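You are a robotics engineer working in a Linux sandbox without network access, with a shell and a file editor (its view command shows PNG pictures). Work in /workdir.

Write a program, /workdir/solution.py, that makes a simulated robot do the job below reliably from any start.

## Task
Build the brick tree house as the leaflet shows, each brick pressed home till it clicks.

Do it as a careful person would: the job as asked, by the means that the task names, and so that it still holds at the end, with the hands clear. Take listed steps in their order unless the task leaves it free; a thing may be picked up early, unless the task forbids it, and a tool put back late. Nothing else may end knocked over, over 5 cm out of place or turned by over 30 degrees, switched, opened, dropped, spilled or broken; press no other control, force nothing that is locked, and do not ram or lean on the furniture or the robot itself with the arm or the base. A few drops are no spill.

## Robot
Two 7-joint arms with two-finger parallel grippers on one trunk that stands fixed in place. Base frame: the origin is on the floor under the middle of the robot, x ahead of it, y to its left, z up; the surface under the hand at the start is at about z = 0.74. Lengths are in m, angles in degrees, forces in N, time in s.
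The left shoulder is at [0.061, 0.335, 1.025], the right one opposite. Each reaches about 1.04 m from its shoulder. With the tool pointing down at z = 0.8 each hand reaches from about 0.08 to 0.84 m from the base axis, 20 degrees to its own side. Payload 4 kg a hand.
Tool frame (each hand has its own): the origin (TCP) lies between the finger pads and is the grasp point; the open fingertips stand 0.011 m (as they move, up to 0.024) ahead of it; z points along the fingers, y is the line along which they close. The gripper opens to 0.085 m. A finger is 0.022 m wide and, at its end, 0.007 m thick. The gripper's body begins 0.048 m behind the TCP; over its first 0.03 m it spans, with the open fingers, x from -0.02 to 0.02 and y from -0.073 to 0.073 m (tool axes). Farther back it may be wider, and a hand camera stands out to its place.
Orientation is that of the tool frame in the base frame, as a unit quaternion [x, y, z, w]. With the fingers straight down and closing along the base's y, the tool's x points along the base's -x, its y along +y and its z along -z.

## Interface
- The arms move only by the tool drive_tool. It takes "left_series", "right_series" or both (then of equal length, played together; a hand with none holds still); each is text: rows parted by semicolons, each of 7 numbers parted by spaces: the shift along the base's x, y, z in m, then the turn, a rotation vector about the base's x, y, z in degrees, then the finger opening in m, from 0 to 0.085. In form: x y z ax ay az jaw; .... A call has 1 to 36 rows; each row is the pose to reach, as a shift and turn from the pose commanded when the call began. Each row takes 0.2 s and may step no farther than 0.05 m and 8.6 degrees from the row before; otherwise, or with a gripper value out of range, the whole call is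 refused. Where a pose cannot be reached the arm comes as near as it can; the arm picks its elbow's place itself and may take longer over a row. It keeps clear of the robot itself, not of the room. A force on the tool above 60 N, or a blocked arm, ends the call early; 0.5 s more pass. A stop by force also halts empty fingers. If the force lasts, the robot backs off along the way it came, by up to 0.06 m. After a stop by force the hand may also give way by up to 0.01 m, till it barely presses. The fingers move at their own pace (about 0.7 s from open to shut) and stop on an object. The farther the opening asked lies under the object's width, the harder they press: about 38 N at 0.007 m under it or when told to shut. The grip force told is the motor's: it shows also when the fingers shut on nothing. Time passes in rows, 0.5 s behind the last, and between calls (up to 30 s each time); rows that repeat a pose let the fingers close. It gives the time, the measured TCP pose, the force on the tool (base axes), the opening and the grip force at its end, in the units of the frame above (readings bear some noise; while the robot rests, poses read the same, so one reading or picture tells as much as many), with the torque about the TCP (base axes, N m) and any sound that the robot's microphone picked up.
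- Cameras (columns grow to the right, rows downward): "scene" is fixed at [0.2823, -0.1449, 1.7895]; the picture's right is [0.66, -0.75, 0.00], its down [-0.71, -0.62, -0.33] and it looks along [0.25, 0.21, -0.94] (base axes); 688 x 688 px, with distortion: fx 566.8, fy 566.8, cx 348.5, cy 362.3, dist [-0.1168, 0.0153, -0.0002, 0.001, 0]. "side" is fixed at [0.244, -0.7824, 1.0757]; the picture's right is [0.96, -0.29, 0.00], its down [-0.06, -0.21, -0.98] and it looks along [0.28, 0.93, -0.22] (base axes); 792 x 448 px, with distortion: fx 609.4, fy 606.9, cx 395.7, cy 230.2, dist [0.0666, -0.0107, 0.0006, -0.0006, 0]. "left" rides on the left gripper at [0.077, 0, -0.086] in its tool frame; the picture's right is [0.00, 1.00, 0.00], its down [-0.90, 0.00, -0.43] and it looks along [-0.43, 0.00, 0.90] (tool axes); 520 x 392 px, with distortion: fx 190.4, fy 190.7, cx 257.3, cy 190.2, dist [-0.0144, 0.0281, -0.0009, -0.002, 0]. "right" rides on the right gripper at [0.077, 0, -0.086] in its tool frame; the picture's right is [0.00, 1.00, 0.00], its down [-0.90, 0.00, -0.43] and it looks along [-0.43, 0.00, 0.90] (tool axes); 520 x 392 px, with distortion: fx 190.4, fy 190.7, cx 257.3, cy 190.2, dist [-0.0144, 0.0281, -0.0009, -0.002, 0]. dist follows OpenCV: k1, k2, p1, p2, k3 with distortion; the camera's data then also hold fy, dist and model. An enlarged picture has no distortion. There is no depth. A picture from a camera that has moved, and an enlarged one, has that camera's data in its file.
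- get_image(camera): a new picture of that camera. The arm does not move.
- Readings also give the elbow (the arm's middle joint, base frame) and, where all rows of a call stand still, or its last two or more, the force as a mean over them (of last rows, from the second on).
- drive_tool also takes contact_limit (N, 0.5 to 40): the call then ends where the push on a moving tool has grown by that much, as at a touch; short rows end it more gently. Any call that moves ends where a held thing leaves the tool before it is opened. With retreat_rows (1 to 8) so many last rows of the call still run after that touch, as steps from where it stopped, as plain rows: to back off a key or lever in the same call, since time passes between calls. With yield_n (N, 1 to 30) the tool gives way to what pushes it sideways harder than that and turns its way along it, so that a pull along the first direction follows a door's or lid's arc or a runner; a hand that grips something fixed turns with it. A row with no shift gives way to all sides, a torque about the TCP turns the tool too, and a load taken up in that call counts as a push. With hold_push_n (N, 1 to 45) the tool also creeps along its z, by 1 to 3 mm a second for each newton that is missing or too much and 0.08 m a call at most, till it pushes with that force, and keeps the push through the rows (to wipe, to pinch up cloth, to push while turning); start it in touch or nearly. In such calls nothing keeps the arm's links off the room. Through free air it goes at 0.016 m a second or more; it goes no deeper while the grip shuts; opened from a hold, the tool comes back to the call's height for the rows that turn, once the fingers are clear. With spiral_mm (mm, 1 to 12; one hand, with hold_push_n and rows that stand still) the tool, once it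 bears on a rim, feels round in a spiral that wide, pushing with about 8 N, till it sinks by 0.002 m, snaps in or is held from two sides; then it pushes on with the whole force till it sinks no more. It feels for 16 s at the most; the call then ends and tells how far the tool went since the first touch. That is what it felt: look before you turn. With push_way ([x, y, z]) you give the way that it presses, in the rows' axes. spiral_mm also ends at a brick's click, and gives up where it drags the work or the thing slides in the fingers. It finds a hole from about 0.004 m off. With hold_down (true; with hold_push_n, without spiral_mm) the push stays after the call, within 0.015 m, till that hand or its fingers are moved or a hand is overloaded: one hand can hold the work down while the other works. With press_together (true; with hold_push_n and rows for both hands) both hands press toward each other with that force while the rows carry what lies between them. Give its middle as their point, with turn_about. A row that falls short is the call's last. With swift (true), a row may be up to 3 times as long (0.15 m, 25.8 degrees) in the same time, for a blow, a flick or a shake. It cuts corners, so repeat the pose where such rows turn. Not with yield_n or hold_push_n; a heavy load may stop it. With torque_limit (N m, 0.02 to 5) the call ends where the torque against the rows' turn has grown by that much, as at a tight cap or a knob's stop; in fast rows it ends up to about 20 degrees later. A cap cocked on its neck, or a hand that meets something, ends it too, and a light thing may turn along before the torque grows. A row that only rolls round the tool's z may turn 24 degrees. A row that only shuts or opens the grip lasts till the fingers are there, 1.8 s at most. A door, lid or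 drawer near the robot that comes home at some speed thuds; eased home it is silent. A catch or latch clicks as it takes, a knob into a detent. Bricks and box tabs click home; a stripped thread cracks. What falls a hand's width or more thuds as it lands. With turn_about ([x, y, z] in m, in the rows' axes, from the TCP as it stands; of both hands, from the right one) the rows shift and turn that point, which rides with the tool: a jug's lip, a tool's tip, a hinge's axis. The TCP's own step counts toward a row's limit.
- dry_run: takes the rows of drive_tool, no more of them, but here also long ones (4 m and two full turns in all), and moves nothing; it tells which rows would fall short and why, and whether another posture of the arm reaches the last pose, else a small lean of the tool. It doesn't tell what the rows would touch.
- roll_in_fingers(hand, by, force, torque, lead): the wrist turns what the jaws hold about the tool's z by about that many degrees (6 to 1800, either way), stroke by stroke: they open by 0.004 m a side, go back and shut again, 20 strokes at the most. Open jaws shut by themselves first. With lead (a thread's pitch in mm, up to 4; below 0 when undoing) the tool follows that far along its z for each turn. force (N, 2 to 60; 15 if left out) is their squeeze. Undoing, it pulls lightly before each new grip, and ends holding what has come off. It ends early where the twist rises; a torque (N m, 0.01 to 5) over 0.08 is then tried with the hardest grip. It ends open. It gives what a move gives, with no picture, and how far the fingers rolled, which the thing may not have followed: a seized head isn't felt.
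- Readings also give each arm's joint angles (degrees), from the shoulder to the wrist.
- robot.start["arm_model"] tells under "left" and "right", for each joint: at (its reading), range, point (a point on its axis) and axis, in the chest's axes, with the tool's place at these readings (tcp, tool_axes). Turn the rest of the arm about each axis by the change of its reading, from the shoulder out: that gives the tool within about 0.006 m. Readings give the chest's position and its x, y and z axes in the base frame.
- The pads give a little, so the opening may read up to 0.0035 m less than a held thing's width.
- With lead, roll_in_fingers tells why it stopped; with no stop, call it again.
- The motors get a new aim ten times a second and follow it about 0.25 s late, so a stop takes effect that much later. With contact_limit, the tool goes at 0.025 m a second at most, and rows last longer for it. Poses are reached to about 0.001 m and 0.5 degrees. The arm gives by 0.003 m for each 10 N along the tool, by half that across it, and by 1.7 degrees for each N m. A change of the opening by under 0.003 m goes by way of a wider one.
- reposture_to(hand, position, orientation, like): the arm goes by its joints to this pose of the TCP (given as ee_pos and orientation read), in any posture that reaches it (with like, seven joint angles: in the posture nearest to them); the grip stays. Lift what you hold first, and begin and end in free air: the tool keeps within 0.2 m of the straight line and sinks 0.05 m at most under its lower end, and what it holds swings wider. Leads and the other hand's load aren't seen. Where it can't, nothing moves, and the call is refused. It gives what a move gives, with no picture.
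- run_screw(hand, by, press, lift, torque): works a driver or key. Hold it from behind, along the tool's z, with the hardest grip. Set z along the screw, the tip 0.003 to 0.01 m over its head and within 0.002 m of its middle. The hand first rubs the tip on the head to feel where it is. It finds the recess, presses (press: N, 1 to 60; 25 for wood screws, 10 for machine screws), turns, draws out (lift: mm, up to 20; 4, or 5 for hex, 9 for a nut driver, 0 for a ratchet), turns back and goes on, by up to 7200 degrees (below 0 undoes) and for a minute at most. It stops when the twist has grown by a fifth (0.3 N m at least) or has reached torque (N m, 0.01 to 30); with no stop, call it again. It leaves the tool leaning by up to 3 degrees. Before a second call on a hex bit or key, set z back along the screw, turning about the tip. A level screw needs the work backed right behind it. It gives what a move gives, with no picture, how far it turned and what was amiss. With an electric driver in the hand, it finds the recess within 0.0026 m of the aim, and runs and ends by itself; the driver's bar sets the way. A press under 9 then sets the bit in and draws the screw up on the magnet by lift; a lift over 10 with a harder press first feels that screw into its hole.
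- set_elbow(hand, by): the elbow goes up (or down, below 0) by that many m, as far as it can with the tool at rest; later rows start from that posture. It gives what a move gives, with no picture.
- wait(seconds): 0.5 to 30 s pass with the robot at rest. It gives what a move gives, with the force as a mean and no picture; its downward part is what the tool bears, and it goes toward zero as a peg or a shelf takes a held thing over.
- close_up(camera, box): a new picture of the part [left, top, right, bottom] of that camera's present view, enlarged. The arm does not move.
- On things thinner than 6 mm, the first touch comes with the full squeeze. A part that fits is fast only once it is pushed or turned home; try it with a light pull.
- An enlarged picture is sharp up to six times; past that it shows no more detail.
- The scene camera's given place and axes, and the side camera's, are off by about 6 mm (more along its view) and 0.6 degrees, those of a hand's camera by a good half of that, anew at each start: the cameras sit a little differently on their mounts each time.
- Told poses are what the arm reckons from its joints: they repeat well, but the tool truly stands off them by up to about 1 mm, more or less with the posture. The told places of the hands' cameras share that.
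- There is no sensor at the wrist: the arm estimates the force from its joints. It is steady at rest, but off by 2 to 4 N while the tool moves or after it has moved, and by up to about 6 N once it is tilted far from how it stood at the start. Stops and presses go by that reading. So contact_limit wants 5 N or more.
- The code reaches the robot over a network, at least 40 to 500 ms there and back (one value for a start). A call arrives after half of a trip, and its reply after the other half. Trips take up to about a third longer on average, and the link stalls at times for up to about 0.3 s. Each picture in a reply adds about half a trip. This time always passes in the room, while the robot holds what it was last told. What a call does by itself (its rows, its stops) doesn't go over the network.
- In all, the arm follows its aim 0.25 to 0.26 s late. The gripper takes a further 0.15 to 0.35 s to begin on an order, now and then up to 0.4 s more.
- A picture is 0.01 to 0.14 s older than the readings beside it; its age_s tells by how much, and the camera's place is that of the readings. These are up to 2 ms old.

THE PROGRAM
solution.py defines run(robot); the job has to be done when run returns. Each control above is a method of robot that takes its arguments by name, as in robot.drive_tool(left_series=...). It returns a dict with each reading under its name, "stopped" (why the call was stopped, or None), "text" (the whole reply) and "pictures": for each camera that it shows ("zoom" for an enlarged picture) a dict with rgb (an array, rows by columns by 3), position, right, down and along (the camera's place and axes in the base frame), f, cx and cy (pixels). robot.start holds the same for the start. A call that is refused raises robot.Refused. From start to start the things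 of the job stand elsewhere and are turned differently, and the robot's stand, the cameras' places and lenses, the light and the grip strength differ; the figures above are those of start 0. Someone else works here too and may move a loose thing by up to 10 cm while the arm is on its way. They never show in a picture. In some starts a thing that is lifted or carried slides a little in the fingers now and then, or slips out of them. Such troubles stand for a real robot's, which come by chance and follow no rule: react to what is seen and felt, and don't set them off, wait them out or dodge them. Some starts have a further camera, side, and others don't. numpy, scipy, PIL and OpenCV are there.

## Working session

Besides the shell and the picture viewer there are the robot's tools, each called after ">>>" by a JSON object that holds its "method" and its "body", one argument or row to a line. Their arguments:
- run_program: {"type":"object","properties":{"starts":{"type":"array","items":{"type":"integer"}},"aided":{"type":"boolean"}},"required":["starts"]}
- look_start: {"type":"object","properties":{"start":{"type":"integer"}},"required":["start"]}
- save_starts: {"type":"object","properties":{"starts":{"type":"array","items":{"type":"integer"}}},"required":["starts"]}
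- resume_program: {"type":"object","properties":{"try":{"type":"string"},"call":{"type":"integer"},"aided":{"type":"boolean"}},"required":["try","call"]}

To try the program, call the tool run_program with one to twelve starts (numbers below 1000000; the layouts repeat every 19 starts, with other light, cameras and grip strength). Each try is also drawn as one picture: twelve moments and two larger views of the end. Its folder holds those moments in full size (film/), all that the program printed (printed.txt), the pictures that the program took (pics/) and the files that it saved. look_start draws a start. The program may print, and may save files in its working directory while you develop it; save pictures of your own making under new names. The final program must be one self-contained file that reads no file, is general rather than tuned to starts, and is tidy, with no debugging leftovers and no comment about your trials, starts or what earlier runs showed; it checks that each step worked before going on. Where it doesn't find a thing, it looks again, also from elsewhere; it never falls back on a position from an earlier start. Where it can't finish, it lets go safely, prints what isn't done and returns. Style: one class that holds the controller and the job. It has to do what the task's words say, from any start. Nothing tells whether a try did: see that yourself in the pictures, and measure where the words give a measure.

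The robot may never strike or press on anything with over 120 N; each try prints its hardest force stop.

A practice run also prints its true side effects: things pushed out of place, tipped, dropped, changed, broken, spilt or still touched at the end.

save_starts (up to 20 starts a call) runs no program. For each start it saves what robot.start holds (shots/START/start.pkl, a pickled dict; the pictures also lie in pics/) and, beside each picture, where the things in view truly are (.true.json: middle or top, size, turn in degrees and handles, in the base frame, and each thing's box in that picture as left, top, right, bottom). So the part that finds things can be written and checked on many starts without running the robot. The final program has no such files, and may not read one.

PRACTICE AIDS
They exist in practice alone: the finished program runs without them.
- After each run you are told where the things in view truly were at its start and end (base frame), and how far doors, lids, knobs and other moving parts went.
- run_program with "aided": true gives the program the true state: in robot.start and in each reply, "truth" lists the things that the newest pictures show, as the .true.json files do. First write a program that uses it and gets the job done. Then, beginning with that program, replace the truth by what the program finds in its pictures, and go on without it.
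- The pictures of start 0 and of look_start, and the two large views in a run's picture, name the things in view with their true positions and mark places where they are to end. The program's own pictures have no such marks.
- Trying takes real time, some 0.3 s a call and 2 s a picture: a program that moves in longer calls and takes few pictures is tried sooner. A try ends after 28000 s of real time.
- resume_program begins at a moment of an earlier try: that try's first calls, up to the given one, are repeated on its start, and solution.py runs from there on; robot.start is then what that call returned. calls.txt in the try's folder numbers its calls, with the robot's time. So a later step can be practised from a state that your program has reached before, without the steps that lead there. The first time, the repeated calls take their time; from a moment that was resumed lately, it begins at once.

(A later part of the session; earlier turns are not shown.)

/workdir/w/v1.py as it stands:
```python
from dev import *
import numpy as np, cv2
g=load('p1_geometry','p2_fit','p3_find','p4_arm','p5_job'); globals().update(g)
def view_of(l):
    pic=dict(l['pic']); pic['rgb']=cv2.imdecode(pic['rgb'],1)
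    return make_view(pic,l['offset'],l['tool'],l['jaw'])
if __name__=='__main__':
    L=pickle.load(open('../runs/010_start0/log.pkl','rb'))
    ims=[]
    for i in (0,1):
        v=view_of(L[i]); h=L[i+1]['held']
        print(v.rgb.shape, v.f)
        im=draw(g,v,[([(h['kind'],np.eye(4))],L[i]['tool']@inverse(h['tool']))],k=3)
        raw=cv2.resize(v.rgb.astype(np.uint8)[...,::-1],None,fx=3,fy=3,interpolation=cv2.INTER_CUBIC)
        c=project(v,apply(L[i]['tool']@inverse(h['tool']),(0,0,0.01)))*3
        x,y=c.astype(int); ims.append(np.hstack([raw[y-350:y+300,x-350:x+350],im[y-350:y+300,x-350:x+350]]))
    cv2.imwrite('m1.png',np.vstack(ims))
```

View /workdir/runs/028_start31/film.png

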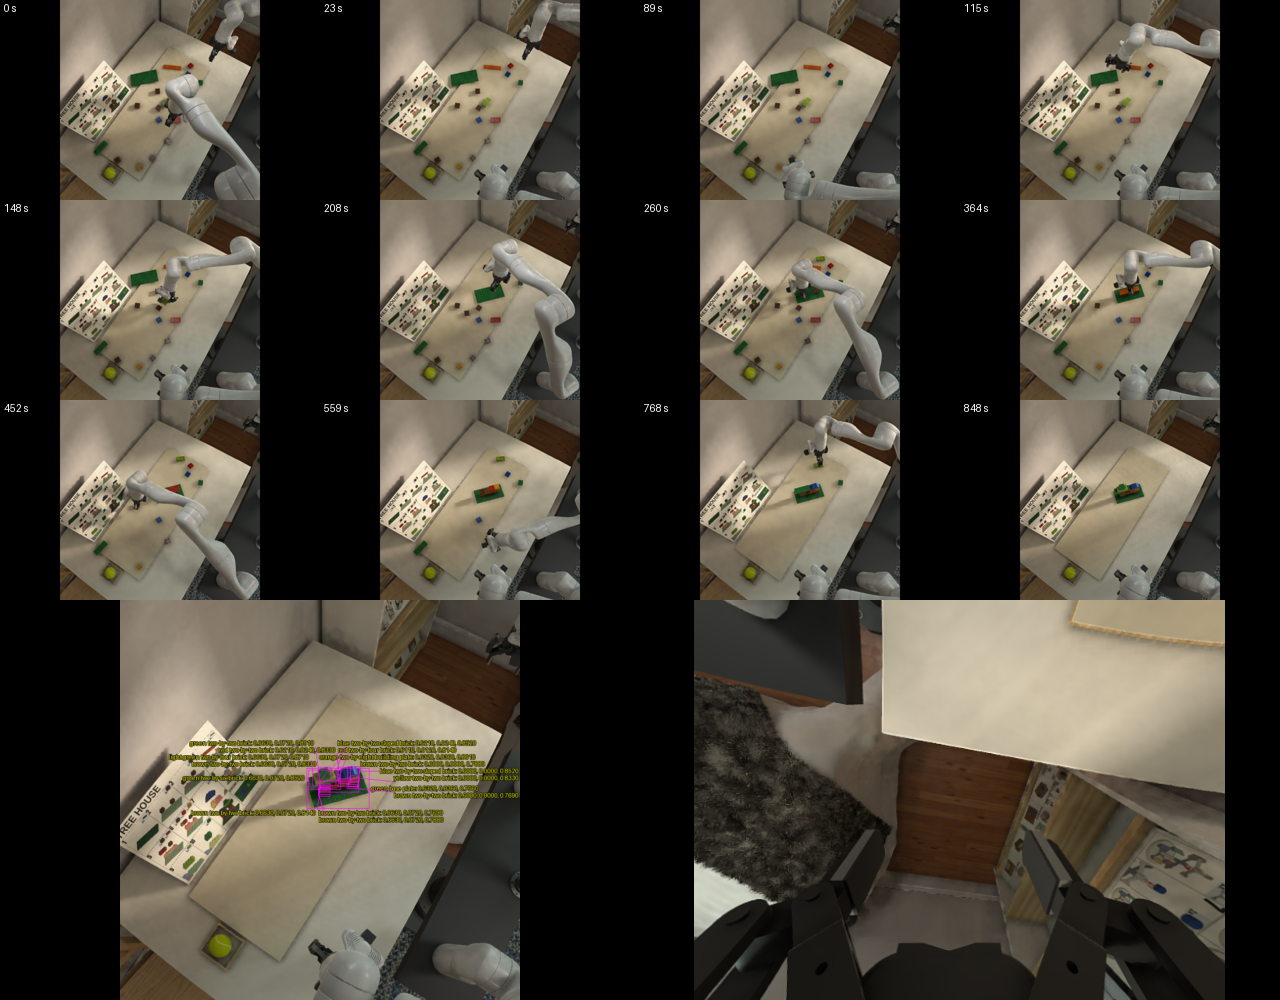

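```bash
cd /workdir/runs; ls 028_start29 028_start29/film | head -40; awk '$1>=585 && $1<=645' 028_start29/trace.txt | cut -c1-260; grep -n -B6 -A8 'plate fit 0.15\|rim 0.15' 028_start29/trace.txt | cut -c1-220
```

```text
028_start29:
calls.txt
film
film.png
log.pkl
pics
printed.txt
solution.py
trace.txt

028_start29/film:
00_0s.png
01_25s.png
02_82s.png
03_110s.png
04_141s.png
05_177s.png
06_232s.png
07_291s.png
08_362s.png
09_446s.png
10_552s.png
11_677s.png
  586 c416     drive engage right to [617.9 189.9 891. ] err [0.4 0.9 3.8] 0.6deg F [-0.9, 0.3, 3.2] T [0.18, -0.24, -0.11] w 0.0316 J   []
  586 c417    pic 75 engage right [631. 204. 863.] 0.13
  586 c417     held scores 0.78 0.78 0.78 0.80 0.53 0.79 moved(tool axes) [-0.1 -0.1 -0. ] [-0.1 -0.1 -0.1]
  586 c417     plate fit 0.63 rim 0.71 n 32 moved [-0.1  0.2 -0.1] [ 0.2 -0.1  0.1]
  586 c417     GAUGE engage 13 off(tool xy) 0.86 0.22 beside 0.95 above 4.97 5.02 turn [-0.  -0.  -0.1]
  588 c418     drive engage right to [617.9 189.9 897.8] err [ 0.4 -0.6 -0.1] 0.2deg F [-3.5, -0.3, -2.0] T [0.08, -0.43, -0.29] w 0.0316 J   []
  590 c419     drive engage right to [617.1 189.4 891.8] err [0.5 0.2 3.2] 0.6deg F [-2.3, 2.3, 2.3] T [-0.15, -0.33, -0.15] w 0.0316 J   []
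  590 c420    pic 76 engage right [631. 203. 864.] 0.13
  590 c420     held scores 0.79 0.79 0.79 0.80 0.47 0.79 moved(tool axes) [ 0.2 -0.3  0. ] [ 0.  -0.1  0. ]
  590 c420     plate fit 0.63 rim 0.72 n 34 moved [0.1 0.2 0.1] [-0. -0. -0.]
  590 c420     GAUGE engage 13 off(tool xy) -0.50 0.33 beside 0.59 above 5.07 5.23 turn [ 0.1 -0.2  0. ]
  590 c420    press seat [617.5 189.9 890.8]
  592 c421     drive press right to [616.4 188.8 888. ] err [1.1 0.8 6.8] 0.8deg F [-3.1, 2.0, 5.4] T [-0.17, -0.35, -0.23] w 0.0316 J   []
  593 c422     drive press right to [615.8 188.2 884. ] err [ 1.7  1.4 10.8] 0.9deg F [-3.4, 2.1, 9.4] T [-0.15, -0.27, -0.26] w 0.0316 J   []
  594 c423     drive press right to [615.1 187.6 880. ] err [ 2.3  2.  14.7] 1.2deg F [-2.4, 2.6, 13.3] T [-0.31, -0.23, -0.25] w 0.0316 J   []
  595 c424     drive press right to [614.5 187.  876. ] err [ 2.8  2.5 18.6] 1.4deg F [-2.3, 3.1, 16.6] T [-0.34, -0.32, -0.28] w 0.0316 J   []
  597 c425     drive press right to [613.9 186.4 872. ] err [ 3.4  3.1 22.6] 1.7deg F [-3.1, 2.3, 20.7] T [-0.43, -0.22, -0.25] w 0.0316 J   []
  598 c426     drive press right to [613.2 185.8 868. ] err [ 4.2  3.8 26.1] 2.1deg F [-2.3, 2.5, 23.4] T [-0.37, -0.35, -0.37] w 0.0316 J   []
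  599 c427     drive press right to [612.6 185.2 864. ] err [ 4.9  4.4 29.8] 2.1deg F [0.2, 2.5, 27.0] T [-0.2, -0.08, -0.16] w 0.0316 J   []
  600 c428     drive press right to [611.9 184.6 860. ] err [ 5.6  5.  33.7] 2.3deg F [-1.4, 1.2, 31.8] T [-0.27, -0.07, -0.18] w 0.0316 J   []
  602 c429     drive press right to [611.3 184.  856. ] err [ 3.4  3.2 22.6] 1.9deg F [-2.4, -0.3, 23.5] T [-0.07, -0.18, -0.08] w 0.0316 J   []
  603 c430     drive press right to [617.5 189.9 876.6] err [0.4 0.4 2.2] 0.1deg F [-0.5, -2.6, 2.1] T [0.17, 0.16, 0.04] w 0.0316 J   []
  603 c430    PRESSED 13 sunk 12.2 F 32 grip 24.6 !! NO CLICK
  607 c435    pic 77 proud right [622. 195. 871.] 0.16
  607 c435     plate fit 0.60 rim 0.65 n 97 moved [ 2.3 -0.   1. ] [-0.3 -0.3 -0.3]
  607 c435    PROUD 13 0.83 scores ['0.81', '0.81'] clicks 13 real 1014 cpu 95
  607 c435    !! TAMP
  610 c436     drive tamp right to [610.8 184.4 945.7] err [ 0.8 -0.   0.4] 0.3deg F [-1.6, 0.7, 0.2] T [-0.21, 0.01, -0.05] w 0.0 J   []
  611 c438     drive tamp right to [625.1 196.8 931.4] err [ 0.1 -0.3 -0.2] 0.3deg F [-1.0, 0.0, -0.3] T [-0.04, -0.06, -0.07] w 0.0 J   []
  614 c439     drive tamp right to [624.8 196.5 913.6] err [0.7 0.1 1.5] 0.3deg F [-0.5, 1.3, -1.2] T [-0.19, 0.05, -0.1] w 0.0 J   []
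  614 c439    press seat [625.1 196.8 911.4]
  616 c440     drive press right to [624.  195.8 908.6] err [ 0.7 -0.5  1.6] 0.2deg F [1.1, 0.6, 1.8] T [-0.09, 0.26, -0.01] w 0.0 J   []
  617 c441     drive press right to [623.4 195.2 904.6] err [1.3 0.  5.5] 0.4deg F [0.9, 0.2, 5.7] T [-0.04, 0.19, -0.02] w 0.0 J   []
  618 c442     drive press right to [622.7 194.6 900.6] err [2.2 0.6 9.4] 0.7deg F [0.2, 0.3, 10.1] T [0.03, 0.3, -0.09] w 0.0 J   []
  619 c443     drive press right to [622.1 194.  896.6] err [ 2.6  1.1 13.2] 1.2deg F [0.8, 0.0, 13.6] T [-0.07, 0.29, -0.13] w 0.0 J   []
  620 c444     drive press right to [621.4 193.4 892.6] err [ 3.3  1.8 17.1] 1.5deg F [1.0, 1.4, 17.3] T [-0.05, -0.04, -0.04] w 0.0 J   []
  622 c445     drive press right to [620.8 192.8 888.6] err [ 4.2  2.2 20.1] 2.0deg F [0.8, 0.3, 19.3] T [0.0, 0.06, 0.06] w 0.0 J   []
  623 c446     drive press right to [620.2 192.2 884.6] err [ 4.4  2.6 23.8] 2.2deg F [2.2, -0.3, 23.0] T [0.14, 0.13, 0.08] w 0.0 J   []
  624 c447     drive press right to [619.5 191.5 880.6] err [ 5.2  3.2 27.7] 2.3deg F [0.3, -0.3, 26.4] T [0.1, 0.13, 0.04] w 0.0 J   []
  625 c448     drive press right to [618.9 190.9 876.6] err [ 5.8  4.1 31.6] 2.3deg F [0.2, 1.2, 29.6] T [-0.01, -0.12, -0.12] w 0.0 J   []
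  627 c449     drive press right to [618.2 190.3 872.6] err [ 6.8  4.4 36. ] 2.7deg F [-1.3, -1.2, 1.7] T [0.26, 0.12, 0.03] w 0.0 J  stopped in row 3 (right hand): the arm was blocked; the commanded pose is now the measured one ['heard: click']
  628 c450     drive press right to [625.1 196.8 906.6] err [ 0.5 -0.5  1.8] 0.3deg F [-1.7, -1.9, 3.2] T [-0.09, 0.01, -0.1] w 0.0 J   []
  628 c450    PRESSED 13 sunk 2.8 F 30 grip 23.4 clicked
  630 c451     drive tamp right to [625.1 196.8 941.6] err [-0.2  1.2 -1.2] 0.5deg F [-1.7, 0.8, 0.0] T [-0.19, -0.12, 0.01] w 0.0 J   []
  632 c454    pic 78 proud right [624. 195. 872.] 0.16
  632 c454     plate fit 0.61 rim 0.66 n 101 moved [ 1.4  0.9 -0.1] [-0.1  0.1 -0.1]
  632 c454    PROUD 13 -0.00 scores ['0.79', '0.79'] clicks 14 real 1048 cpu 96
  642 c459    pic 79 inspect left [739.  94. 761.] 0.13
  642 c459     fresh: green 2x2@[739  99 761] tilt0 yaw15 m0.80 | missing 0
  642 c459  TAKE green 2x2@[739  99 761] tilt0 yaw15 m0.80 left lean 7 gripcost 0.0 cost 0.7 open 0.048 SEAT 14
45-  119 c63      drive drag left to [527.3 152.8 810.4] err [ 0.1 -0.5 -0.5] 0.3deg F [-0.1, -0.7, 0.5] T [0.06, -0.05, 0.01] w 0.0 J   []
46-  122 c64      drive drag left to [527.3 152.8 769.4] err [ 0.5 -0.3 15.6] 0.3deg F [-0.2, -0.7, 1.3] T [0.2, 0.04, 0.27] w 0.0 J  stopped in row 11 (left hand): the force on the tool changed by as much as was asked; 
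47-  125 c65      drive drag left to [578.2 161.9 785. ] err [-0.1 -1.3 -0.1] 0.1deg F [-4.0, -0.4, 9.7] T [0.02, -0.15, -0.07] w 0.0 J   []
48-  126 c66      drive drag left to [578.1 160.6 824.9] err [-0.4  1.  -4.5] 0.1deg F [-0.1, -0.1, 0.2] T [0.06, 0.03, -0.01] w 0.0 J   []
49-  127 c67      drive drag left to [578.1 160.6 824.9] err [ 0.4 -0.1 -0.2] 0.1deg F [0.2, -0.6, -0.5] T [0.12, 0.01, 0.05] w 0.0 J   []
50-  129 c70     pic 15 find_plate left [586. 162. 754.] 0.3
51:  129 c70      plate fit 0.16 rim 0.15 n -54 moved [ 1.2  1.4 -0.4] [-0.9 -1.9 -0.8]
52-  129 c70      plate fit 0.74 rim 0.83 n 112 moved [ 1.9 -0.2  3.9] [ 0.5 -0.1  1.4]
53-  129 c70      plate fit 0.74 rim 0.83 n 112 moved [ 1.9 -0.2  3.9] [ 0.5 -0.1  1.4]
54-  129 c70      plate fit 0.74 rim 0.83 n 112 moved [1.9 1.2 3.9] [ 0.5 -0.1 -1.2]
55-  129 c70      plate fit 0.74 rim 0.83 n 112 moved [1.9 1.2 3.9] [ 0.5 -0.1 -1.2]
56-  129 c70      plate fit 0.74 rim 0.82 n 111 moved [ 1.9 -0.1  3.8] [ 0.3 -0.2 -3.8]
57-  129 c70      plate fit 0.74 rim 0.82 n 111 moved [ 1.9 -0.1  3.8] [ 0.3 -0.2 -3.8]
58-  129 c70   plate base plate@[586 160 755] tilt1 yaw43 m0.60
59-  136 c73     pic 16 inspect left [692. 343. 761.] 0.13
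```

```bash
cd /workdir/runs; grep 'GAUGE.* 12 \|PRESSED 12\|PROUD 12' 028_start52/trace.txt | cut -c1-200; echo; awk '$1>=575 && $1<=665' 028_start56/trace.txt | grep -v 'plate fit\|held scores\|pic ' | cut -c1-230;  grep 'PRESSED 14\|PROUD 14' 028_start56/trace.txt
```

```text
  516 c374     GAUGE align 12 off(tool xy) 1.10 2.45 beside 2.63 above 31.85 32.07 turn [ 0.1 -0.7  0.6]
  521 c377     GAUGE engage 12 off(tool xy) 0.66 0.25 beside 0.76 above 3.73 3.83 turn [ 0.2 -0.2  0.1]
  525 c380     GAUGE engage 12 off(tool xy) 0.90 0.33 beside 1.01 above 3.64 3.88 turn [ 0.3 -0.5  0. ]
  529 c383     GAUGE engage 12 off(tool xy) 1.20 0.37 beside 1.35 above 3.62 3.85 turn [-0.3  0.5 -0.3]
  533 c386     GAUGE engage 12 off(tool xy) 1.98 0.93 beside 2.26 above 4.45 4.61 turn [-0.1 -0.5  0.1]
  537 c391     GAUGE align 12 off(tool xy) -0.57 1.18 beside 0.97 above 29.75 29.87 turn [0.4 0.  0.2]
  541 c394     GAUGE engage 12 off(tool xy) 1.53 0.39 beside 1.66 above 3.59 3.68 turn [-0.1  0.2  0.1]
  545 c397     GAUGE engage 12 off(tool xy) 1.65 0.40 beside 1.78 above 3.66 3.82 turn [-0.3  0.3 -0.1]
  549 c400     GAUGE engage 12 off(tool xy) 1.59 0.42 beside 1.73 above 3.58 3.82 turn [-0.1 -0.8  0.1]
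  553 c403     GAUGE engage 12 off(tool xy) 1.77 0.52 beside 1.94 above 3.55 3.71 turn [ 0.2  0.4 -0.1]
  561 c409    PRESSED 12 sunk 0.3 F 27 grip 31.1 clicked
  566 c414    PROUD 12 -0.36 scores ['0.71', '0.72'] clicks 13 real 996 cpu 93

  576 c408     drive press left to [634.2 240.8 864.6] err [ 2.8 -0.2 10.5] 0.5deg F [0.3, -1.4, 13.1] T [0.02, 0.23, 0.04] w 0.0316 J   []
  577 c409     drive press left to [633.3 240.9 860.6] err [ 3.7 -0.3 13.7] 0.9deg F [-0.1, -1.1, 17.8] T [0.05, 0.19, 0.08] w 0.0316 J   []
  578 c410     drive press left to [632.5 241.1 856.6] err [ 4.8 -0.6 14.7] 1.0deg F [2.1, -0.2, 17.6] T [-0.17, 0.02, 0.24] w 0.0316 J   []
  580 c411     drive press left to [631.6 241.2 852.6] err [ 5.7 -0.7 18.2] 1.2deg F [0.2, -0.4, 23.8] T [-0.05, 0.1, 0.27] w 0.0316 J   []
  581 c412     drive press left to [630.7 241.3 848.6] err [ 5.  -0.8 13.4] 1.0deg F [2.9, -1.1, 15.9] T [0.03, -0.07, 0.26] w 0.0316 J   []
  582 c413     drive press left to [636.6 240.4 860. ] err [0.  0.2 1.6] 0.2deg F [-1.5, -0.9, 3.4] T [0.24, 0.02, 0.33] w 0.0316 J   []
  582 c413    PRESSED 11 sunk 9.4 F 24 grip 16.8 !! NO CLICK
  586 c418    PROUD 11 2.56 scores ['0.72', '0.70'] clicks 11 real 1023 cpu 96
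  586 c418    !! TAMP
  589 c419     drive tamp left to [653.2 240.2 910.7] err [0.5 0.  0.3] 0.2deg F [0.9, -0.7, -1.2] T [0.07, 0.06, 0.02] w 0.0 J   []
  590 c421     drive tamp left to [633.2 239.6 908.7] err [0.4 0.3 0.3] 0.2deg F [1.3, -1.1, -1.3] T [0.22, 0.03, -0.18] w 0.0 J   []
  592 c422     drive tamp left to [632.8 239.7 890.9] err [ 0.5 -0.2 -0.1] 0.1deg F [-0.3, -1.3, -2.5] T [0.23, -0.12, 0.0] w 0.0 J   []
  592 c422    press seat [633.2 239.6 888.7]
  593 c423     drive press left to [631.7 239.9 885.9] err [ 0.9 -0.4  4.1] 0.1deg F [-0.5, -0.8, 4.1] T [0.09, -0.13, 0.07] w 0.0 J   []
  594 c424     drive press left to [630.8 240.  881.9] err [ 1.1 -0.6  5.7] 0.4deg F [1.5, -1.6, 6.1] T [0.11, 0.19, 0.06] w 0.0 J   []
  596 c425     drive press left to [630.  240.1 877.9] err [ 2.2 -0.4  9.2] 0.8deg F [0.2, -0.9, 10.9] T [0.09, 0.1, 0.05] w 0.0 J   ['heard: click']
  596 c426     drive press left to [633.2 239.6 885.1] err [-0.  -0.1  2.2] 0.2deg F [-2.1, -1.6, 2.0] T [0.27, -0.08, 0.05] w 0.0 J   []
  596 c426    PRESSED 11 sunk 1.6 F 11 grip 14.9 clicked
  598 c427     drive tamp left to [633.2 239.6 920.1] err [ 0.1 -0.1  0.5] 0.2deg F [0.8, -1.3, -1.6] T [0.35, -0.07, 0.02] w 0.0 J   []
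  599 c430    PROUD 11 -0.17 scores ['0.72', '0.74'] clicks 12 real 1041 cpu 96
  604 c433     fresh: green 2x6@[532 301 761] tilt0 yaw55 m0.70 | missing 0
  604 c433  TAKE green 2x6@[532 301 761] tilt0 yaw55 m0.70 left lean 0 gripcost 0.6 cost 1.6 open 0.048 SEAT 12
  617 c441     GAUGE align 12 off(tool xy) 0.67 1.11 beside 1.23 above 32.52 32.80 turn [0.5 0.5 0.1]
  620 c442     drive engage left to [702.9 245.3 883.4] err [ 0.6 -0.3 -0.3] 0.2deg F [1.4, -1.1, -0.8] T [0.23, 0.12, 0.1] w 0.0316 J   []
  622 c443     drive engage left to [700.2 245.3 876.6] err [ 1.2 -0.2  4.4] 0.1deg F [0.1, -0.8, 3.9] T [0.1, -0.02, 0.09] w 0.0316 J   []
  622 c444     GAUGE engage 12 off(tool xy) -0.01 -0.54 beside 0.60 above 4.81 4.84 turn [-0.   0.1  0.1]
  622 c444    press seat [700.9 245.2 876.8]
  624 c445     drive press left to [699.3 245.4 874. ] err [ 2.  -0.3  6.9] 0.4deg F [0.8, -0.8, 6.7] T [0.08, 0.04, 0.06] w 0.0316 J   []
  625 c446     drive press left to [698.5 245.5 870. ] err [ 2.9 -0.4 10.8] 0.6deg F [-0.3, -0.6, 10.2] T [0.11, 0.07, 0.05] w 0.0316 J   []
  626 c447     drive press left to [697.6 245.6 866. ] err [ 3.9 -0.5 14.5] 1.0deg F [0.9, 0.4, 15.5] T [0.08, 0.18, 0.08] w 0.0316 J   []
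  628 c448     drive press left to [696.7 245.7 862. ] err [ 4.7 -0.3 16.3] 1.4deg F [2.8, -1.1, 17.8] T [0.08, -0.05, 0.03] w 0.0316 J   []
  629 c449     drive press left to [695.9 245.9 858. ] err [ 5.4 -0.8 17. ] 1.5deg F [3.7, 0.1, 18.8] T [-0.11, 0.04, 0.06] w 0.0316 J   []
  630 c450     drive press left to [695. 246. 854.] err [ 5.6 -0.8 17.4] 1.8deg F [4.0, -0.5, 18.9] T [0.0, -0.14, 0.13] w 0.0316 J   []
  631 c451     drive press left to [700.9 245.2 869.4] err [-0.2 -0.1  2. ] 0.3deg F [1.7, -0.3, 3.3] T [0.08, 0.17, 0.14] w 0.0316 J   []
  631 c451    PRESSED 12 sunk 5.4 F 19 grip 17.2 !! NO CLICK
  635 c456    PROUD 12 4.51 scores ['0.75', '0.76'] clicks 12 real 1090 cpu 101
  635 c456    !! TAMP
  638 c457     drive tamp left to [707.8 243.9 942.4] err [ 0.6 -0.2  0.4] 0.4deg F [0.8, -1.6, -0.4] T [0.13, 0.02, -0.16] w 0.0 J   []
  639 c459     drive tamp left to [701.7 243.9 908. ] err [-0.2  0.2  0.3] 0.3deg F [0.4, -1.5, -1.1] T [0.33, -0.07, 0.13] w 0.0 J   []
  641 c460     drive tamp left to [701.3 244.  890.2] err [0.5 0.1 0.7] 0.3deg F [1.0, -1.0, 0.4] T [0.09, 0.05, 0.14] w 0.0 J   []
  641 c460    press seat [701.7 243.9 888. ]
  642 c461     drive press left to [700.2 244.1 885.2] err [ 1.3 -0.   5.4] 0.5deg F [1.2, -1.2, 5.6] T [0.17, -0.01, 0.13] w 0.0 J   []
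  643 c462     drive press left to [699.3 244.3 881.2] err [ 2.4 -0.2  8.7] 0.6deg F [2.2, -0.8, 9.9] T [0.17, -0.04, 0.14] w 0.0 J   []
  644 c463     drive press left to [698.5 244.4 877.2] err [ 3.  -0.2  9.9] 0.8deg F [2.5, -0.7, 12.4] T [0.17, 0.04, 0.11] w 0.0 J   ['heard: click']
  645 c464     drive press left to [701.7 243.9 885.1] err [-0.1  0.2  2.1] 0.4deg F [0.0, -1.8, 2.9] T [0.34, -0.2, 0.05] w 0.0 J   []
  645 c464    PRESSED 12 sunk 0.9 F 12 grip 9.9 clicked
  647 c465     drive tamp left to [701.7 243.9 920.1] err [ 0.6 -0.   0.3] 0.3deg F [0.7, -2.0, -0.5] T [0.34, 0.07, -0.05] w 0.0 J   []
  648 c468    PROUD 12 0.35 scores ['0.73', '0.74'] clicks 13 real 1106 cpu 102
  653 c471     fresh: light green 2x4@[585  89 761] tilt0 yaw88 m0.73 | missing 0
  653 c471  TAKE light green 2x4@[585  89 761] tilt0 yaw88 m0.73 left lean 0 gripcost 0.0 cost 0.2 open 0.048 SEAT 13
  742 c531    PRESSED 14 sunk -0.8 F 12 grip 16.8 clicked
  746 c536    PROUD 14 1.55 scores ['0.61', '0.44'] clicks 15 real 1219 cpu 113
```

```bash
cd /workdir/runs; awk '$1>=505 && $1<=562' 028_start52/trace.txt | cut -c1-200; cat ../w/v3.py | head -40
```

```text
  506 c366    pic 67 inspect left [677. 227. 761.] 0.18
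  506 c366     fresh: green 2x6@[678 229 761] tilt0 yaw32 m0.77 | missing 0
  506 c366  TAKE green 2x6@[678 229 761] tilt0 yaw32 m0.77 left lean 0 gripcost 0.0 cost 0.2 open 0.048 SEAT 12
  516 c374    pic 68 align left [645.  94. 867.] 0.15
  516 c374     held scores 0.33 0.71 0.71 0.72 0.44 0.41 moved(tool axes) [ 2.1  1.7 -0.6] [ 0.3 -0.6  0.5]
  516 c374     plate fit 0.64 rim 0.70 n 61 moved [ 0.1  0.3 -1.3] [-0.  -0.2 -0. ]
  516 c374     GAUGE align 12 off(tool xy) 1.10 2.45 beside 2.63 above 31.85 32.07 turn [ 0.1 -0.7  0.6]
  519 c375     drive engage left to [635.9  96.6 878.3] err [-0.7 -0.1 -1. ] 0.2deg F [0.8, -0.9, 1.2] T [0.1, 0.23, 0.15] w 0.0317 J   []
  521 c376     drive engage left to [633.3  96.7 871.5] err [ 0.1 -0.5  2.4] 0.2deg F [1.3, -1.7, 4.8] T [0.26, -0.04, 0.16] w 0.0317 J   []
  521 c377    pic 69 engage left [644.  97. 839.] 0.15
  521 c377     held scores 0.69 0.69 0.69 0.70 0.43 0.36 moved(tool axes) [-0.8 -0.2 -0.5] [ 0.  0. -0.]
  521 c377     plate fit 0.69 rim 0.74 n 66 moved [-0.6  0.5  0. ] [-0.  -0.2  0.1]
  521 c377     GAUGE engage 12 off(tool xy) 0.66 0.25 beside 0.76 above 3.73 3.83 turn [ 0.2 -0.2  0.1]
  523 c378     drive engage left to [633.3  96.7 876.9] err [-0.4 -0.3 -1.2] 0.2deg F [-0.8, 0.0, -0.6] T [0.07, -0.18, -0.01] w 0.0317 J   []
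  525 c379     drive engage left to [632.5  97.  871.3] err [ 0.6 -0.8  2.6] 0.4deg F [-1.2, -0.8, 4.4] T [0.38, -0.1, 0.07] w 0.0317 J   []
  525 c380    pic 70 engage left [644.  97. 839.] 0.15
  525 c380     held scores 0.71 0.71 0.70 0.71 0.40 0.36 moved(tool axes) [-0.2 -0.1 -0.4] [-0.1 -0.1  0.1]
  525 c380     plate fit 0.69 rim 0.74 n 65 moved [-0.6  0.4  0.2] [-0.  -0.2 -0.2]
  525 c380     GAUGE engage 12 off(tool xy) 0.90 0.33 beside 1.01 above 3.64 3.88 turn [ 0.3 -0.5  0. ]
  527 c381     drive engage left to [632.5  97.  876.9] err [-0.  -0.5 -1.3] 0.4deg F [-0.6, -0.1, -0.5] T [0.03, -0.24, -0.11] w 0.0317 J   []
  529 c382     drive engage left to [631.3  97.4 871.3] err [-0.  -0.9  2.7] 0.2deg F [0.0, -0.7, 5.7] T [0.12, -0.19, 0.16] w 0.0317 J   []
  529 c383    pic 71 engage left [642.  97. 839.] 0.15
  529 c383     held scores 0.68 0.68 0.67 0.68 0.44 0.38 moved(tool axes) [0.5 0.1 0.3] [ 0.   0.3 -0. ]
  529 c383     plate fit 0.66 rim 0.71 n 59 moved [-1.  -0.1 -0.2] [-0.  -0.1 -0. ]
  529 c383     GAUGE engage 12 off(tool xy) 1.20 0.37 beside 1.35 above 3.62 3.85 turn [-0.3  0.5 -0.3]
  530 c384     drive engage left to [631.3  97.4 877. ] err [-0.1 -0.3 -0.9] 0.1deg F [-1.1, -0.3, -1.1] T [0.14, -0.2, -0.04] w 0.0317 J   []
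  533 c385     drive engage left to [630.3  97.5 871.5] err [ 0.4 -1.   3.3] 0.5deg F [-0.5, 0.3, 6.8] T [0.15, -0.04, 0.0] w 0.0317 J   []
  533 c386    pic 72 engage left [641.  97. 840.] 0.15
  533 c386     held scores 0.70 0.70 0.69 0.71 0.43 0.45 moved(tool axes) [-0.5 -0.1 -0.2] [ 0.  -0.3 -0.1]
  533 c386     plate fit 0.70 rim 0.76 n 67 moved [-2.   0.8  0. ] [-0.  -0.1 -0.1]
  533 c386     GAUGE engage 12 off(tool xy) 1.98 0.93 beside 2.26 above 4.45 4.61 turn [-0.1 -0.5  0.1]
  534 c387     drive engage left to [630.3  97.5 877.8] err [-0.  -0.1 -0.2] 0.4deg F [0.5, -0.8, -0.1] T [0.21, 0.07, -0.06] w 0.0317 J   []
  537 c391    pic 73 align left [639.  98. 865.] 0.15
  537 c391     held scores 0.68 0.68 0.67 0.56 0.45 0.50 moved(tool axes) [ 0.3 -0.   0.2] [0.1 0.1 0.1]
  537 c391     plate fit 0.61 rim 0.66 n 52 moved [ 0.3  0.6 -0.2] [-0.  -0.   0.1]
  537 c391     GAUGE align 12 off(tool xy) -0.57 1.18 beside 0.97 above 29.75 29.87 turn [0.4 0.  0.2]
  539 c392     drive engage left to [630.9  98.8 878.5] err [ 0.1 -0.4 -1.3] 0.2deg F [-0.6, -0.3, 1.1] T [0.07, -0.12, 0.23] w 0.0317 J   []
  541 c393     drive engage left to [628.3  98.9 871.6] err [ 0.2 -0.8  2.4] 0.3deg F [-0.6, 0.0, 5.7] T [0.21, 0.02, 0.28] w 0.0317 J   []
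  541 c394    pic 74 engage left [640.  99. 839.] 0.15
  541 c394     held scores 0.67 0.67 0.66 0.68 0.43 0.50 moved(tool axes) [-0.   0.3  0.1] [-0.1  0.  -0.1]
  541 c394     plate fit 0.68 rim 0.74 n 63 moved [-1.2  0.  -0. ] [-0.  -0.1  0. ]
  541 c394     GAUGE engage 12 off(tool xy) 1.53 0.39 beside 1.66 above 3.59 3.68 turn [-0.1  0.2  0.1]
  543 c395     drive engage left to [628.3  98.9 877. ] err [-0.5 -0.2 -0.6] 0.2deg F [-1.4, -0.2, 0.3] T [0.16, -0.25, 0.18] w 0.0317 J   []
  545 c396     drive engage left to [626.8  99.2 871.6] err [ 0.1 -1.   2.3] 0.6deg F [0.9, -1.7, 4.3] T [0.34, -0.01, -0.02] w 0.0317 J   []
  545 c397    pic 75 engage left [638.  99. 839.] 0.15
  545 c397     held scores 0.68 0.68 0.67 0.68 0.44 0.37 moved(tool axes) [ 0.1 -0.3 -0.3] [-0.   0.1  0.1]
  545 c397     plate fit 0.68 rim 0.73 n 62 moved [-1.4  0.5  0. ] [ 0.  -0.1 -0.2]
  545 c397     GAUGE engage 12 off(tool xy) 1.65 0.40 beside 1.78 above 3.66 3.82 turn [-0.3  0.3 -0.1]
  547 c398     drive engage left to [626.8  99.2 876.9] err [-0.3 -1.  -1. ] 0.4deg F [-0.2, -0.7, -0.8] T [0.15, 0.01, -0.11] w 0.0317 J   []
  549 c399     drive engage left to [625.3  99.3 871.4] err [-0.  -1.1  2.5] 0.1deg F [-0.6, -2.3, 4.5] T [0.28, 0.05, 0.08] w 0.0317 J   []
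  549 c400    pic 76 engage left [636.  99. 839.] 0.15
  549 c400     held scores 0.71 0.71 0.70 0.72 0.42 0.37 moved(tool axes) [-0.4  0.1  0.1] [-0.2 -0.2  0.1]
  549 c400     plate fit 0.71 rim 0.76 n 68 moved [-2.3 -0.1 -0.2] [-0.  -0.   0.2]
  549 c400     GAUGE engage 12 off(tool xy) 1.59 0.42 beside 1.73 above 3.58 3.82 turn [-0.1 -0.8  0.1]
  551 c401     drive engage left to [625.3  99.3 876.9] err [-0.2 -0.  -1.3] 0.2deg F [-0.6, -1.7, -0.7] T [0.2, -0.12, 0.05] w 0.0317 J   []
  553 c402     drive engage left to [623.3  99.6 871.4] err [ 0.5 -0.9  2.4] 0.3deg F [-1.2, -0.1, 5.6] T [0.25, -0.19, 0.21] w 0.0317 J   []
  553 c403    pic 77 engage left [635. 100. 839.] 0.15
  553 c403     held scores 0.66 0.66 0.65 0.67 0.45 0.40 moved(tool axes) [ 0.5  0.  -0. ] [ 0.   0.4 -0.2]
  553 c403     plate fit 0.67 rim 0.72 n 62 moved [-0.6  0.9 -0. ] [-0.  -0.  -0.1]
  553 c403     GAUGE engage 12 off(tool xy) 1.77 0.52 beside 1.94 above 3.55 3.71 turn [ 0.2  0.4 -0.1]
  553 c403    press seat [624.   99.3 870.2]
  555 c404     drive press left to [622.5  99.9 867.4] err [ 1.2 -1.2  6. ] 0.4deg F [-1.7, 0.3, 10.1] T [0.08, -0.06, 0.22] w 0.0317 J   []
  557 c405     drive press left to [621.7 100.3 863.4] err [ 2.1 -1.5  7.7] 0.8deg F [-0.2, -0.2, 10.8] T [0.23, -0.15, 0.14] w 0.0317 J   []
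  558 c406     drive press left to [620.9 100.6 859.4] err [ 3.  -1.8 11.5] 0.9deg F [0.5, -0.6, 16.8] T [0.37, -0.09, 0.05] w 0.0317 J   []
  559 c407     drive press left to [620.1 101.  855.4] err [ 3.9 -2.2 15.5] 1.0deg F [2.2, -1.7, 21.8] T [0.46, 0.17, 0.04] w 0.0317 J   []
  560 c408     drive press left to [619.3 101.3 851.4] err [ 4.8 -2.4 18.5] 1.1deg F [0.4, -0.7, 26.8] T [0.46, 0.17, 0.2] w 0.0317 J   ['heard: click']
  561 c409     drive press left to [624.   99.3 867.9] err [ 0.  -0.4  2.1] 0.4deg F [-0.1, -0.5, 5.6] T [0.32, 0.17, 0.2] w 0.0317 J   []
  561 c409    PRESSED 12 sunk 0.3 F 27 grip 31.1 clicked
# v3.py run idx...: pictures with the fitted held part and model drawn in
from v1 import *
L=pickle.load(open('../runs/%s/log.pkl'%sys.argv[1],'rb')); ims=[]
for i in map(int,sys.argv[2:]):
    l=L[i]; v=view_of(l); n=L[min(i+1,len(L)-1)]
    items=[]; bl=[]
    if l['held']:
        h=l['held']; f=fit(v,[(h['kind'],np.eye(4))],l['tool']@inverse(h['tool']),(0.005,0.002,0.005,1,8,1),COARSE+FINE[-2:],(),0.003)
        items.append(([(h['kind'],np.eye(4))],f.pose)); bl=solids_of([placed(h['kind'],f.pose)])
    if l['plate'] is not None:
        b=l['built']+(l['tag']=='proud')
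        p=fit(v,assembly(b),l['plate'],(0.004,0.004,0.003,0.3,0.3,3),COARSE+FINE[-2:],bl,0.004); items.append((assembly(b),p.pose,bl))
    im=draw(g,v,items,k=1.5); cv2.putText(im,'%d %s'%(i,l['tag']),(5,20),0,0.7,(0,0,255),2); ims.append(im)
while len(ims)%2: ims.append(ims[0]*0)
cv2.imwrite('m1.png',np.vstack([np.hstack(ims[i:i+2]) for i in range(0,len(ims),2)]))
```

```bash
cd /workdir/w; cat p2_fit.py
```

```text
# ---------------------------------------------------------------- fitting shapes to pictures

def camera_of(picture):
    axes = np.c_[picture["right"], picture["down"], picture["along"]]
    return pose(picture["position"], Rotation.from_matrix(axes).as_matrix())


def make_view(picture, offset, tool, opening):
    """A hand camera's enlarged picture, with the camera's pose and the fingers that hide part of it."""
    rgb, fingers = picture["rgb"].astype(np.float32), hand_boxes(opening)[:8]
    view = SimpleNamespace(rgb=rgb, camera=camera_of(picture) @ pose(offset), f=picture["f"], blurred={}, slopes={},
                           centre=np.array([picture["cx"], picture["cy"]]), size=np.array(rgb.shape[1::-1]),
                           blockers=[(box_planes(*box), tool, -0.002) for box in fingers])
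    view.hidden = np.any([paint(view, apply(tool, box_corners(*box)), 0.004) for box in fingers], 0)
    view.model, hsv = np.zeros_like(view.hidden), balanced(view)
    view.masks = {colour: colour_mask(hsv, colour) & ~view.hidden for colour in COLOURS}
    return view


def project(view, points):
    local = apply(inverse(view.camera), points)
    return view.f * local[..., :2] / np.maximum(local[..., 2:], 1e-3) + view.centre


def unproject(view, pixels, height):
    """The points at a height that are seen at these pixels."""
    pixels = np.asarray(pixels, float)
    rays = np.concatenate([(pixels - view.centre) / view.f, np.ones(pixels.shape[:-1] + (1,))], -1)
    rays = rays @ view.camera[:3, :3].T
    return view.camera[:3, 3] + rays * (height - view.camera[2, 3]) / np.minimum(rays[..., 2:], -1e-3)


def in_picture(view, pixels, margin=2):
    return ((pixels > margin) & (pixels < view.size - 1 - margin)).all(-1)


def pixels_per_metre(view, point):
    return view.f / max(apply(inverse(view.camera), point)[2], 0.02)


def behind_solid(eye, points, planes, shrink):
    """Which of the points are hidden from the eye by a convex solid."""
    room = planes[:, 3] - shrink - planes[:, :3] @ eye
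    rate = (points - eye) @ planes[:, :3].T
    share = room / np.where(np.abs(rate) < 1e-12, 1e-12, rate)
    enter = np.where(rate < 0, share, 0).max(1)
    return enter < np.where(rate >= 0, share, 1).min(1).clip(max=1)


def behind_studs(eye, points, solid):
    """Which of the points (in a part's frame, as the eye) are hidden by its studs."""
    rays = eye - points
    rise = np.where(np.abs(rays[:, 2]) < 1e-9, 1e-9, rays[:, 2])
    span = np.sort([(solid.height + z - points[:, 2]) / rise for z in (0, STUD_HEIGHT - 0.0002)], 0).clip(0, 1)
    to_stud = solid.studs[None] - points[:, None, :2]
    nearest = (to_stud * rays[:, None, :2]).sum(2) / (rays[:, :2] ** 2).sum(1)[:, None].clip(1e-12)
    nearest = nearest.clip(span[0][:, None], span[1][:, None])
    miss = ((to_stud - nearest[..., None] * rays[:, None, :2]) ** 2).sum(2).min(1)
    return (span[1] > span[0]) & (miss < (STUD_RADIUS - 0.0003) ** 2)


def seen_edges(view, parts, frame, blockers=(), body_only=False):
    """The edge points of a group of parts that the camera sees, in the group's frame."""
    eye = apply(inverse(frame), view.camera[:3, 3])
    found = []
    for kind, place in parts:
        solid, local_eye = shape(kind), apply(inverse(place), eye)
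        rays = unit(local_eye - solid.points)
        first, second = ((rays * normals).sum(1) for normals in solid.faces)
        keep = np.where(solid.concave, np.minimum(first, second) > 0.15, np.maximum(first, second) > 0.03)
        keep &= solid.on_body | (not body_only)
        rim = keep & solid.on_body if len(solid.studs) > 16 else keep.copy()
        keep[rim] = ~behind_studs(local_eye, solid.points[rim], solid)
        found.append(np.c_[apply(place, solid.points[keep]), solid.tangents[keep] @ place[:3, :3].T,
                           solid.on_body[keep]])
    found = np.concatenate(found)
    found = found[in_picture(view, project(view, apply(frame, found[:, :3])))]
    solids = [(shape(kind).planes, frame @ place, 0.0003) for kind, place in parts]
    for planes, place, shrink in solids + list(blockers) + view.blockers:
        back = inverse(place)
        found = found[~behind_solid(apply(back, view.camera[:3, 3]), apply(back @ frame, found[:, :3]), planes, shrink)]
    return SimpleNamespace(points=found[:, :3], tangents=found[:, 3:6], on_body=found[:, 6] > 0)


def edge_pixels(view, edges, frame):
    """Where edge points fall in the picture, and the edges' normals there."""
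    pixels = project(view, apply(frame, edges.points))
    along = unit(project(view, apply(frame, edges.points + 1e-4 * edges.tangents)) - pixels)
    return pixels, along[:, ::-1] * (1, -1)


def edge_profiles(view, pixels, normals, reach, step):
    """The strength of colour change across each edge point, at offsets up to reach."""
    if step not in view.blurred:
        view.blurred[step] = cv2.GaussianBlur(view.rgb + 8, (0, 0), 0.75 * step)
    count = int(np.ceil(reach / step)) + 2
    offsets = np.arange(-count, count + 1) * step
    grid = (pixels[:, None] + normals[:, None] * offsets[None, :, None]).astype(np.float32)
    sideways = (normals[:, None, ::-1] * (step, -step)).astype(np.float32)
    values = sum(cv2.remap(view.blurred[step], grid + k * sideways, None, cv2.INTER_LINEAR,
                           borderMode=cv2.BORDER_REPLICATE) for k in (-1, 0, 1)) / 3
    values *= 8 / np.sqrt(values.mean(1, keepdims=True))
    return offsets[1:-1], np.linalg.norm(values[:, 2:] - values[:, :-2], axis=2)


def edge_matches(view, pixels, normals, spread):
    """For each edge point the offset of the likeliest edge in the picture, and that edge's weight."""
    step = max(1, int(spread / 2))
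    offsets, strength = edge_profiles(view, pixels, normals, 2.5 * spread, step)
    before, here, after = strength[:, :-2], strength[:, 1:-1], strength[:, 2:]
    exact = offsets[1:-1] + step * 0.5 * (after - before) / np.maximum(2 * here - before - after, 1e-6)
    weight = ((here >= before) & (here > after)) * here ** 2 / (here ** 2 + 100)
    best = (weight * np.sqrt(here) * np.exp(-0.5 * (exact / spread).clip(-9, 9) ** 2)).argmax(1)
    rows = np.arange(len(pixels))
    return np.where(weight[rows, best] > 0, exact[rows, best], 0), weight[rows, best]


def best_shift(view, edges, frame, reach):
    """Slide a pose across the line of sight, by up to reach, to where its edges lie on the picture's.

    Gives how strong the picture's edges are there, and the pose.
    """
    scale = pixels_per_metre(view, frame[:3, 3])
    step = max(1, round(0.0006 * scale))
    if step not in view.slopes:
        image = cv2.GaussianBlur(16 * np.sqrt(view.rgb + 8), (0, 0), 0.9 * step)
        view.slopes[step] = [cv2.Sobel(image, cv2.CV_32F, *order, scale=step / 4) for order in ((1, 0), (0, 1))]
    pixels, normals = edge_pixels(view, edges, frame)
    pick = slice(None, None, max(1, len(pixels) // 500))
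    pixels, normals, weight = pixels[pick], normals[pick], np.where(edges.on_body[pick], 1, 0.5)
    span = np.arange(-round(reach * scale / step), round(reach * scale / step) + 1) * step
    shifts = np.array(list(product(span, span)))
    grid = (pixels[:, None] + shifts[None]).astype(np.float32)
    change = sum(cv2.remap(slope, grid, None, cv2.INTER_NEAREST) * normals[:, k, None, None]
                 for k, slope in enumerate(view.slopes[step]))
    strength = np.linalg.norm(change, axis=2)
    values = np.average(strength / (strength + 25), 0, weight)
    return values.max(), shifted(frame, view.camera[:3, :2] @ shifts[values.argmax()] / scale)


def fit(view, parts, frame, slack, spreads, blockers=(), search=0.0):
    """Move a group of parts from a first pose till its edges lie on those of the picture.

    slack tells how far the first pose may be off along (m) and about (degrees) its own axes;
    spreads are the shrinking distances (m) within which an edge is looked for. The result's score
    is the share of edges found, rim that of the bodies' edges; its support also grows with their number.
    """
    first, stiffness = frame, np.diag(1 / np.r_[slack[:3], np.radians(slack[3:])] ** 2)
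    result = SimpleNamespace(pose=frame, score=0.0, rim=0.0, support=0.0)
    edges = seen_edges(view, parts, frame, blockers)
    if len(edges.points) < 20:
        return result
    if search:
        frame = best_shift(view, edges, frame, search)[1]
    scale = pixels_per_metre(view, apply(frame, edges.points.mean(0)))
    for index, spread in enumerate(spreads):
        if index == len(spreads) // 2 or index == len(spreads) - 1:
            edges = seen_edges(view, parts, frame, blockers)
            if len(edges.points) < 20:
                return result
        share = np.where(edges.on_body, 1, 0.4 if spread < 0.0012 else 0.1)
        spread = max(spread * scale, 0.7)
        pixels, normals = edge_pixels(view, edges, frame)
        offsets, weight = edge_matches(view, pixels, normals, spread)
        weight = weight * share
        to_camera = inverse(view.camera) @ frame
        local = apply(to_camera, edges.points)
        pull = np.c_[normals, -(normals * local[:, :2]).sum(1) / local[:, 2]] * view.f / local[:, 2:]
        pull = pull @ to_camera[:3, :3]
        jacobian = np.c_[pull, np.cross(edges.points, pull)]
        so_far = inverse(first) @ frame
        so_far, move = np.r_[so_far[:3, 3], np.radians(turn_of(so_far))], np.zeros(6)
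        for _ in range(4):
            robust = weight / (1 + ((offsets - jacobian @ move) / (0.6 * spread)) ** 2) / (1.5 * spread) ** 2
            move = np.linalg.solve((jacobian.T * robust) @ jacobian + stiffness,
                                   jacobian.T @ (robust * offsets) - stiffness @ so_far)
        frame = frame @ pose(move[:3], np.degrees(move[3:]))
    tolerance = max(0.0003 * scale, 0.6)
    offsets, weight = edge_matches(view, *edge_pixels(view, edges, frame), tolerance)
    merit = weight * np.exp(-0.5 * (offsets / tolerance) ** 2)
    on_body = max(edges.on_body.sum(), 1)
    score = np.average(merit, weights=np.where(edges.on_body, 1, min(0.4, 0.5 * on_body / max(len(merit) - on_body, 1))))
    rim = merit[edges.on_body].sum() / on_body
    return SimpleNamespace(pose=frame, score=float(score), rim=float(rim), support=float((score - 0.35) * on_body))
```

```bash
cd /workdir/runs; grep -h 'blocked' */trace.txt | cut -c1-190 | head -20; echo; grep -h 'PRESSED' 02[0-8]*/trace.txt | awk '{for(i=1;i<=NF;i++){if($i=="PRESSED")s=$(i+1); if($i=="F")f=$(i+1)}; if($0~/clicked/) a[s]=a[s]" "f} END{for(k=0;k<15;k++) print k, a[k]}'; cat ../w/e_drop.py | head -30; ls ../w
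```

```text
  627 c449     drive press right to [618.2 190.3 872.6] err [ 6.8  4.4 36. ] 2.7deg F [-1.3, -1.2, 1.7] T [0.26, 0.12, 0.03] w 0.0 J  stopped in row 3 (right hand): the arm was blocked; the 

0  14 11 17 16 18 11 11 27 10 7 18 16 18 12 14 12 15 11 26 25 10 14 12 17 12
1  18 27 19 10 22 13 20 28 11 23 14 16 9 12 13 26 20 18 10 10 16 7 10 14 11
2  11 18 18 15 16 10 11 12 15 22 16 12 12 11 15 13 14 10 12 16 10 7 12 11 12
3  11 15 15 9 15 13 17 10 8 15 23 11 16 15 10 14 15 13 14 10 17 17 9 14 19
4  25 21 22 29 25 19 22 20 24 25 32 23 19 21 31 22 23 26 22 23 20 26 25 21 20
5  20 23 23 26 26 24 23 22 26 28 26 25 26 22 32 24 30 30 25 20 34 21 26 25
6  28 25 15 13 12 16 12 12 12 20 11 17 15 21 14 11 17 17 20 32 8 31 14
7  14 18 14 17 18 11 15 17 12 14 11 12 19 14 9 15 11 15 9 6 10 11 24
8  11 24 8 13 12 11 11 12 16 17 15 13 14 20 15 20 14 16 9 12 8 9 12
9  22 17 14 11 15 13 20 16 11 13 10 11 15 19 24 16 9 10 10 18 13 16
10  8 10 25 24 9 16 20 22 17 17 17 15 34 16 11 19 10 8 27 12 17 20
11  14 16 19 16 13 19 12 12 12 21 13 23 9 29 11 23 9 8 11 10 14
12  24 23 10 13 15 16 12 16 12 18 15 16 16 19 27 10 25 10 12 14 21
13  21 30 25 21 33 23 26 24 25 30 21 29 26 25 22 23 21 25 22 27 22
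14  24 12 18 11 14 10 15 15 16 20 14 21 15 16 14 11 10 16 12 13 14

# ======== experiment: let each part fall once over the model
RNG = np.random.default_rng(int(abs(time.time()) % 1e6)); DROPPED = set(); _al = B.align
def _align(s):
    seat = _al(s)
    if s.built not in DROPPED and s.built in (1, 3, 5, 6, 7, 9, 10, 11, 12, 13, 14):
        DROPPED.add(s.built); off = RNG.uniform(-1, 1, 2) * (0.012 if RNG.random() < 0.6 else 0.035)
        s.move(shifted(s.aim[s.hand], (0, 0, 0.02 if np.abs(off).max() > 0.012 else 0)))
        s.move(shifted(s.aim[s.hand], (*off, 0)))
        say(s, '!! DROP', s.held.kind, mm(off)); s.set_jaw(s.held.width + 0.016)
    return seat
B.align = _align
MAX_TROUBLES = 6
a.txt
b.txt
bak
base.py
collect.py
dev.py
e1.py
e10.py
e11.py
e2.py
e3.py
e4.py
e5.py
e6.py
e7.py
e8.py
e9.py
e_drop.py
ed.py
ex.py
exp3.py
geo.pkl
leaf.py
leaf2.py
leaflet.png
m1.png
m2.png
m2.py
m3.png
m3.py
mk.sh
mk1.txt
mk2.txt
mock.py
mont.py
o1.txt
o2.txt
old_p2.py
old_p3.py
old_p4.py
p1_geometry.py
p2_fit.py
p3_find.py
p4_arm.py
p5_job.py
sum.sh
t1.py
t10.py
t11.py
t12.py
t13.py
t2.py
t3.py
t4.py
t5.py
t6.py
t7.py
t8.py
t9.py
trace.py
v1.py
v2.py
v3.py
v4.py
v5.py
v6.py
v7.py
v8.py
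```

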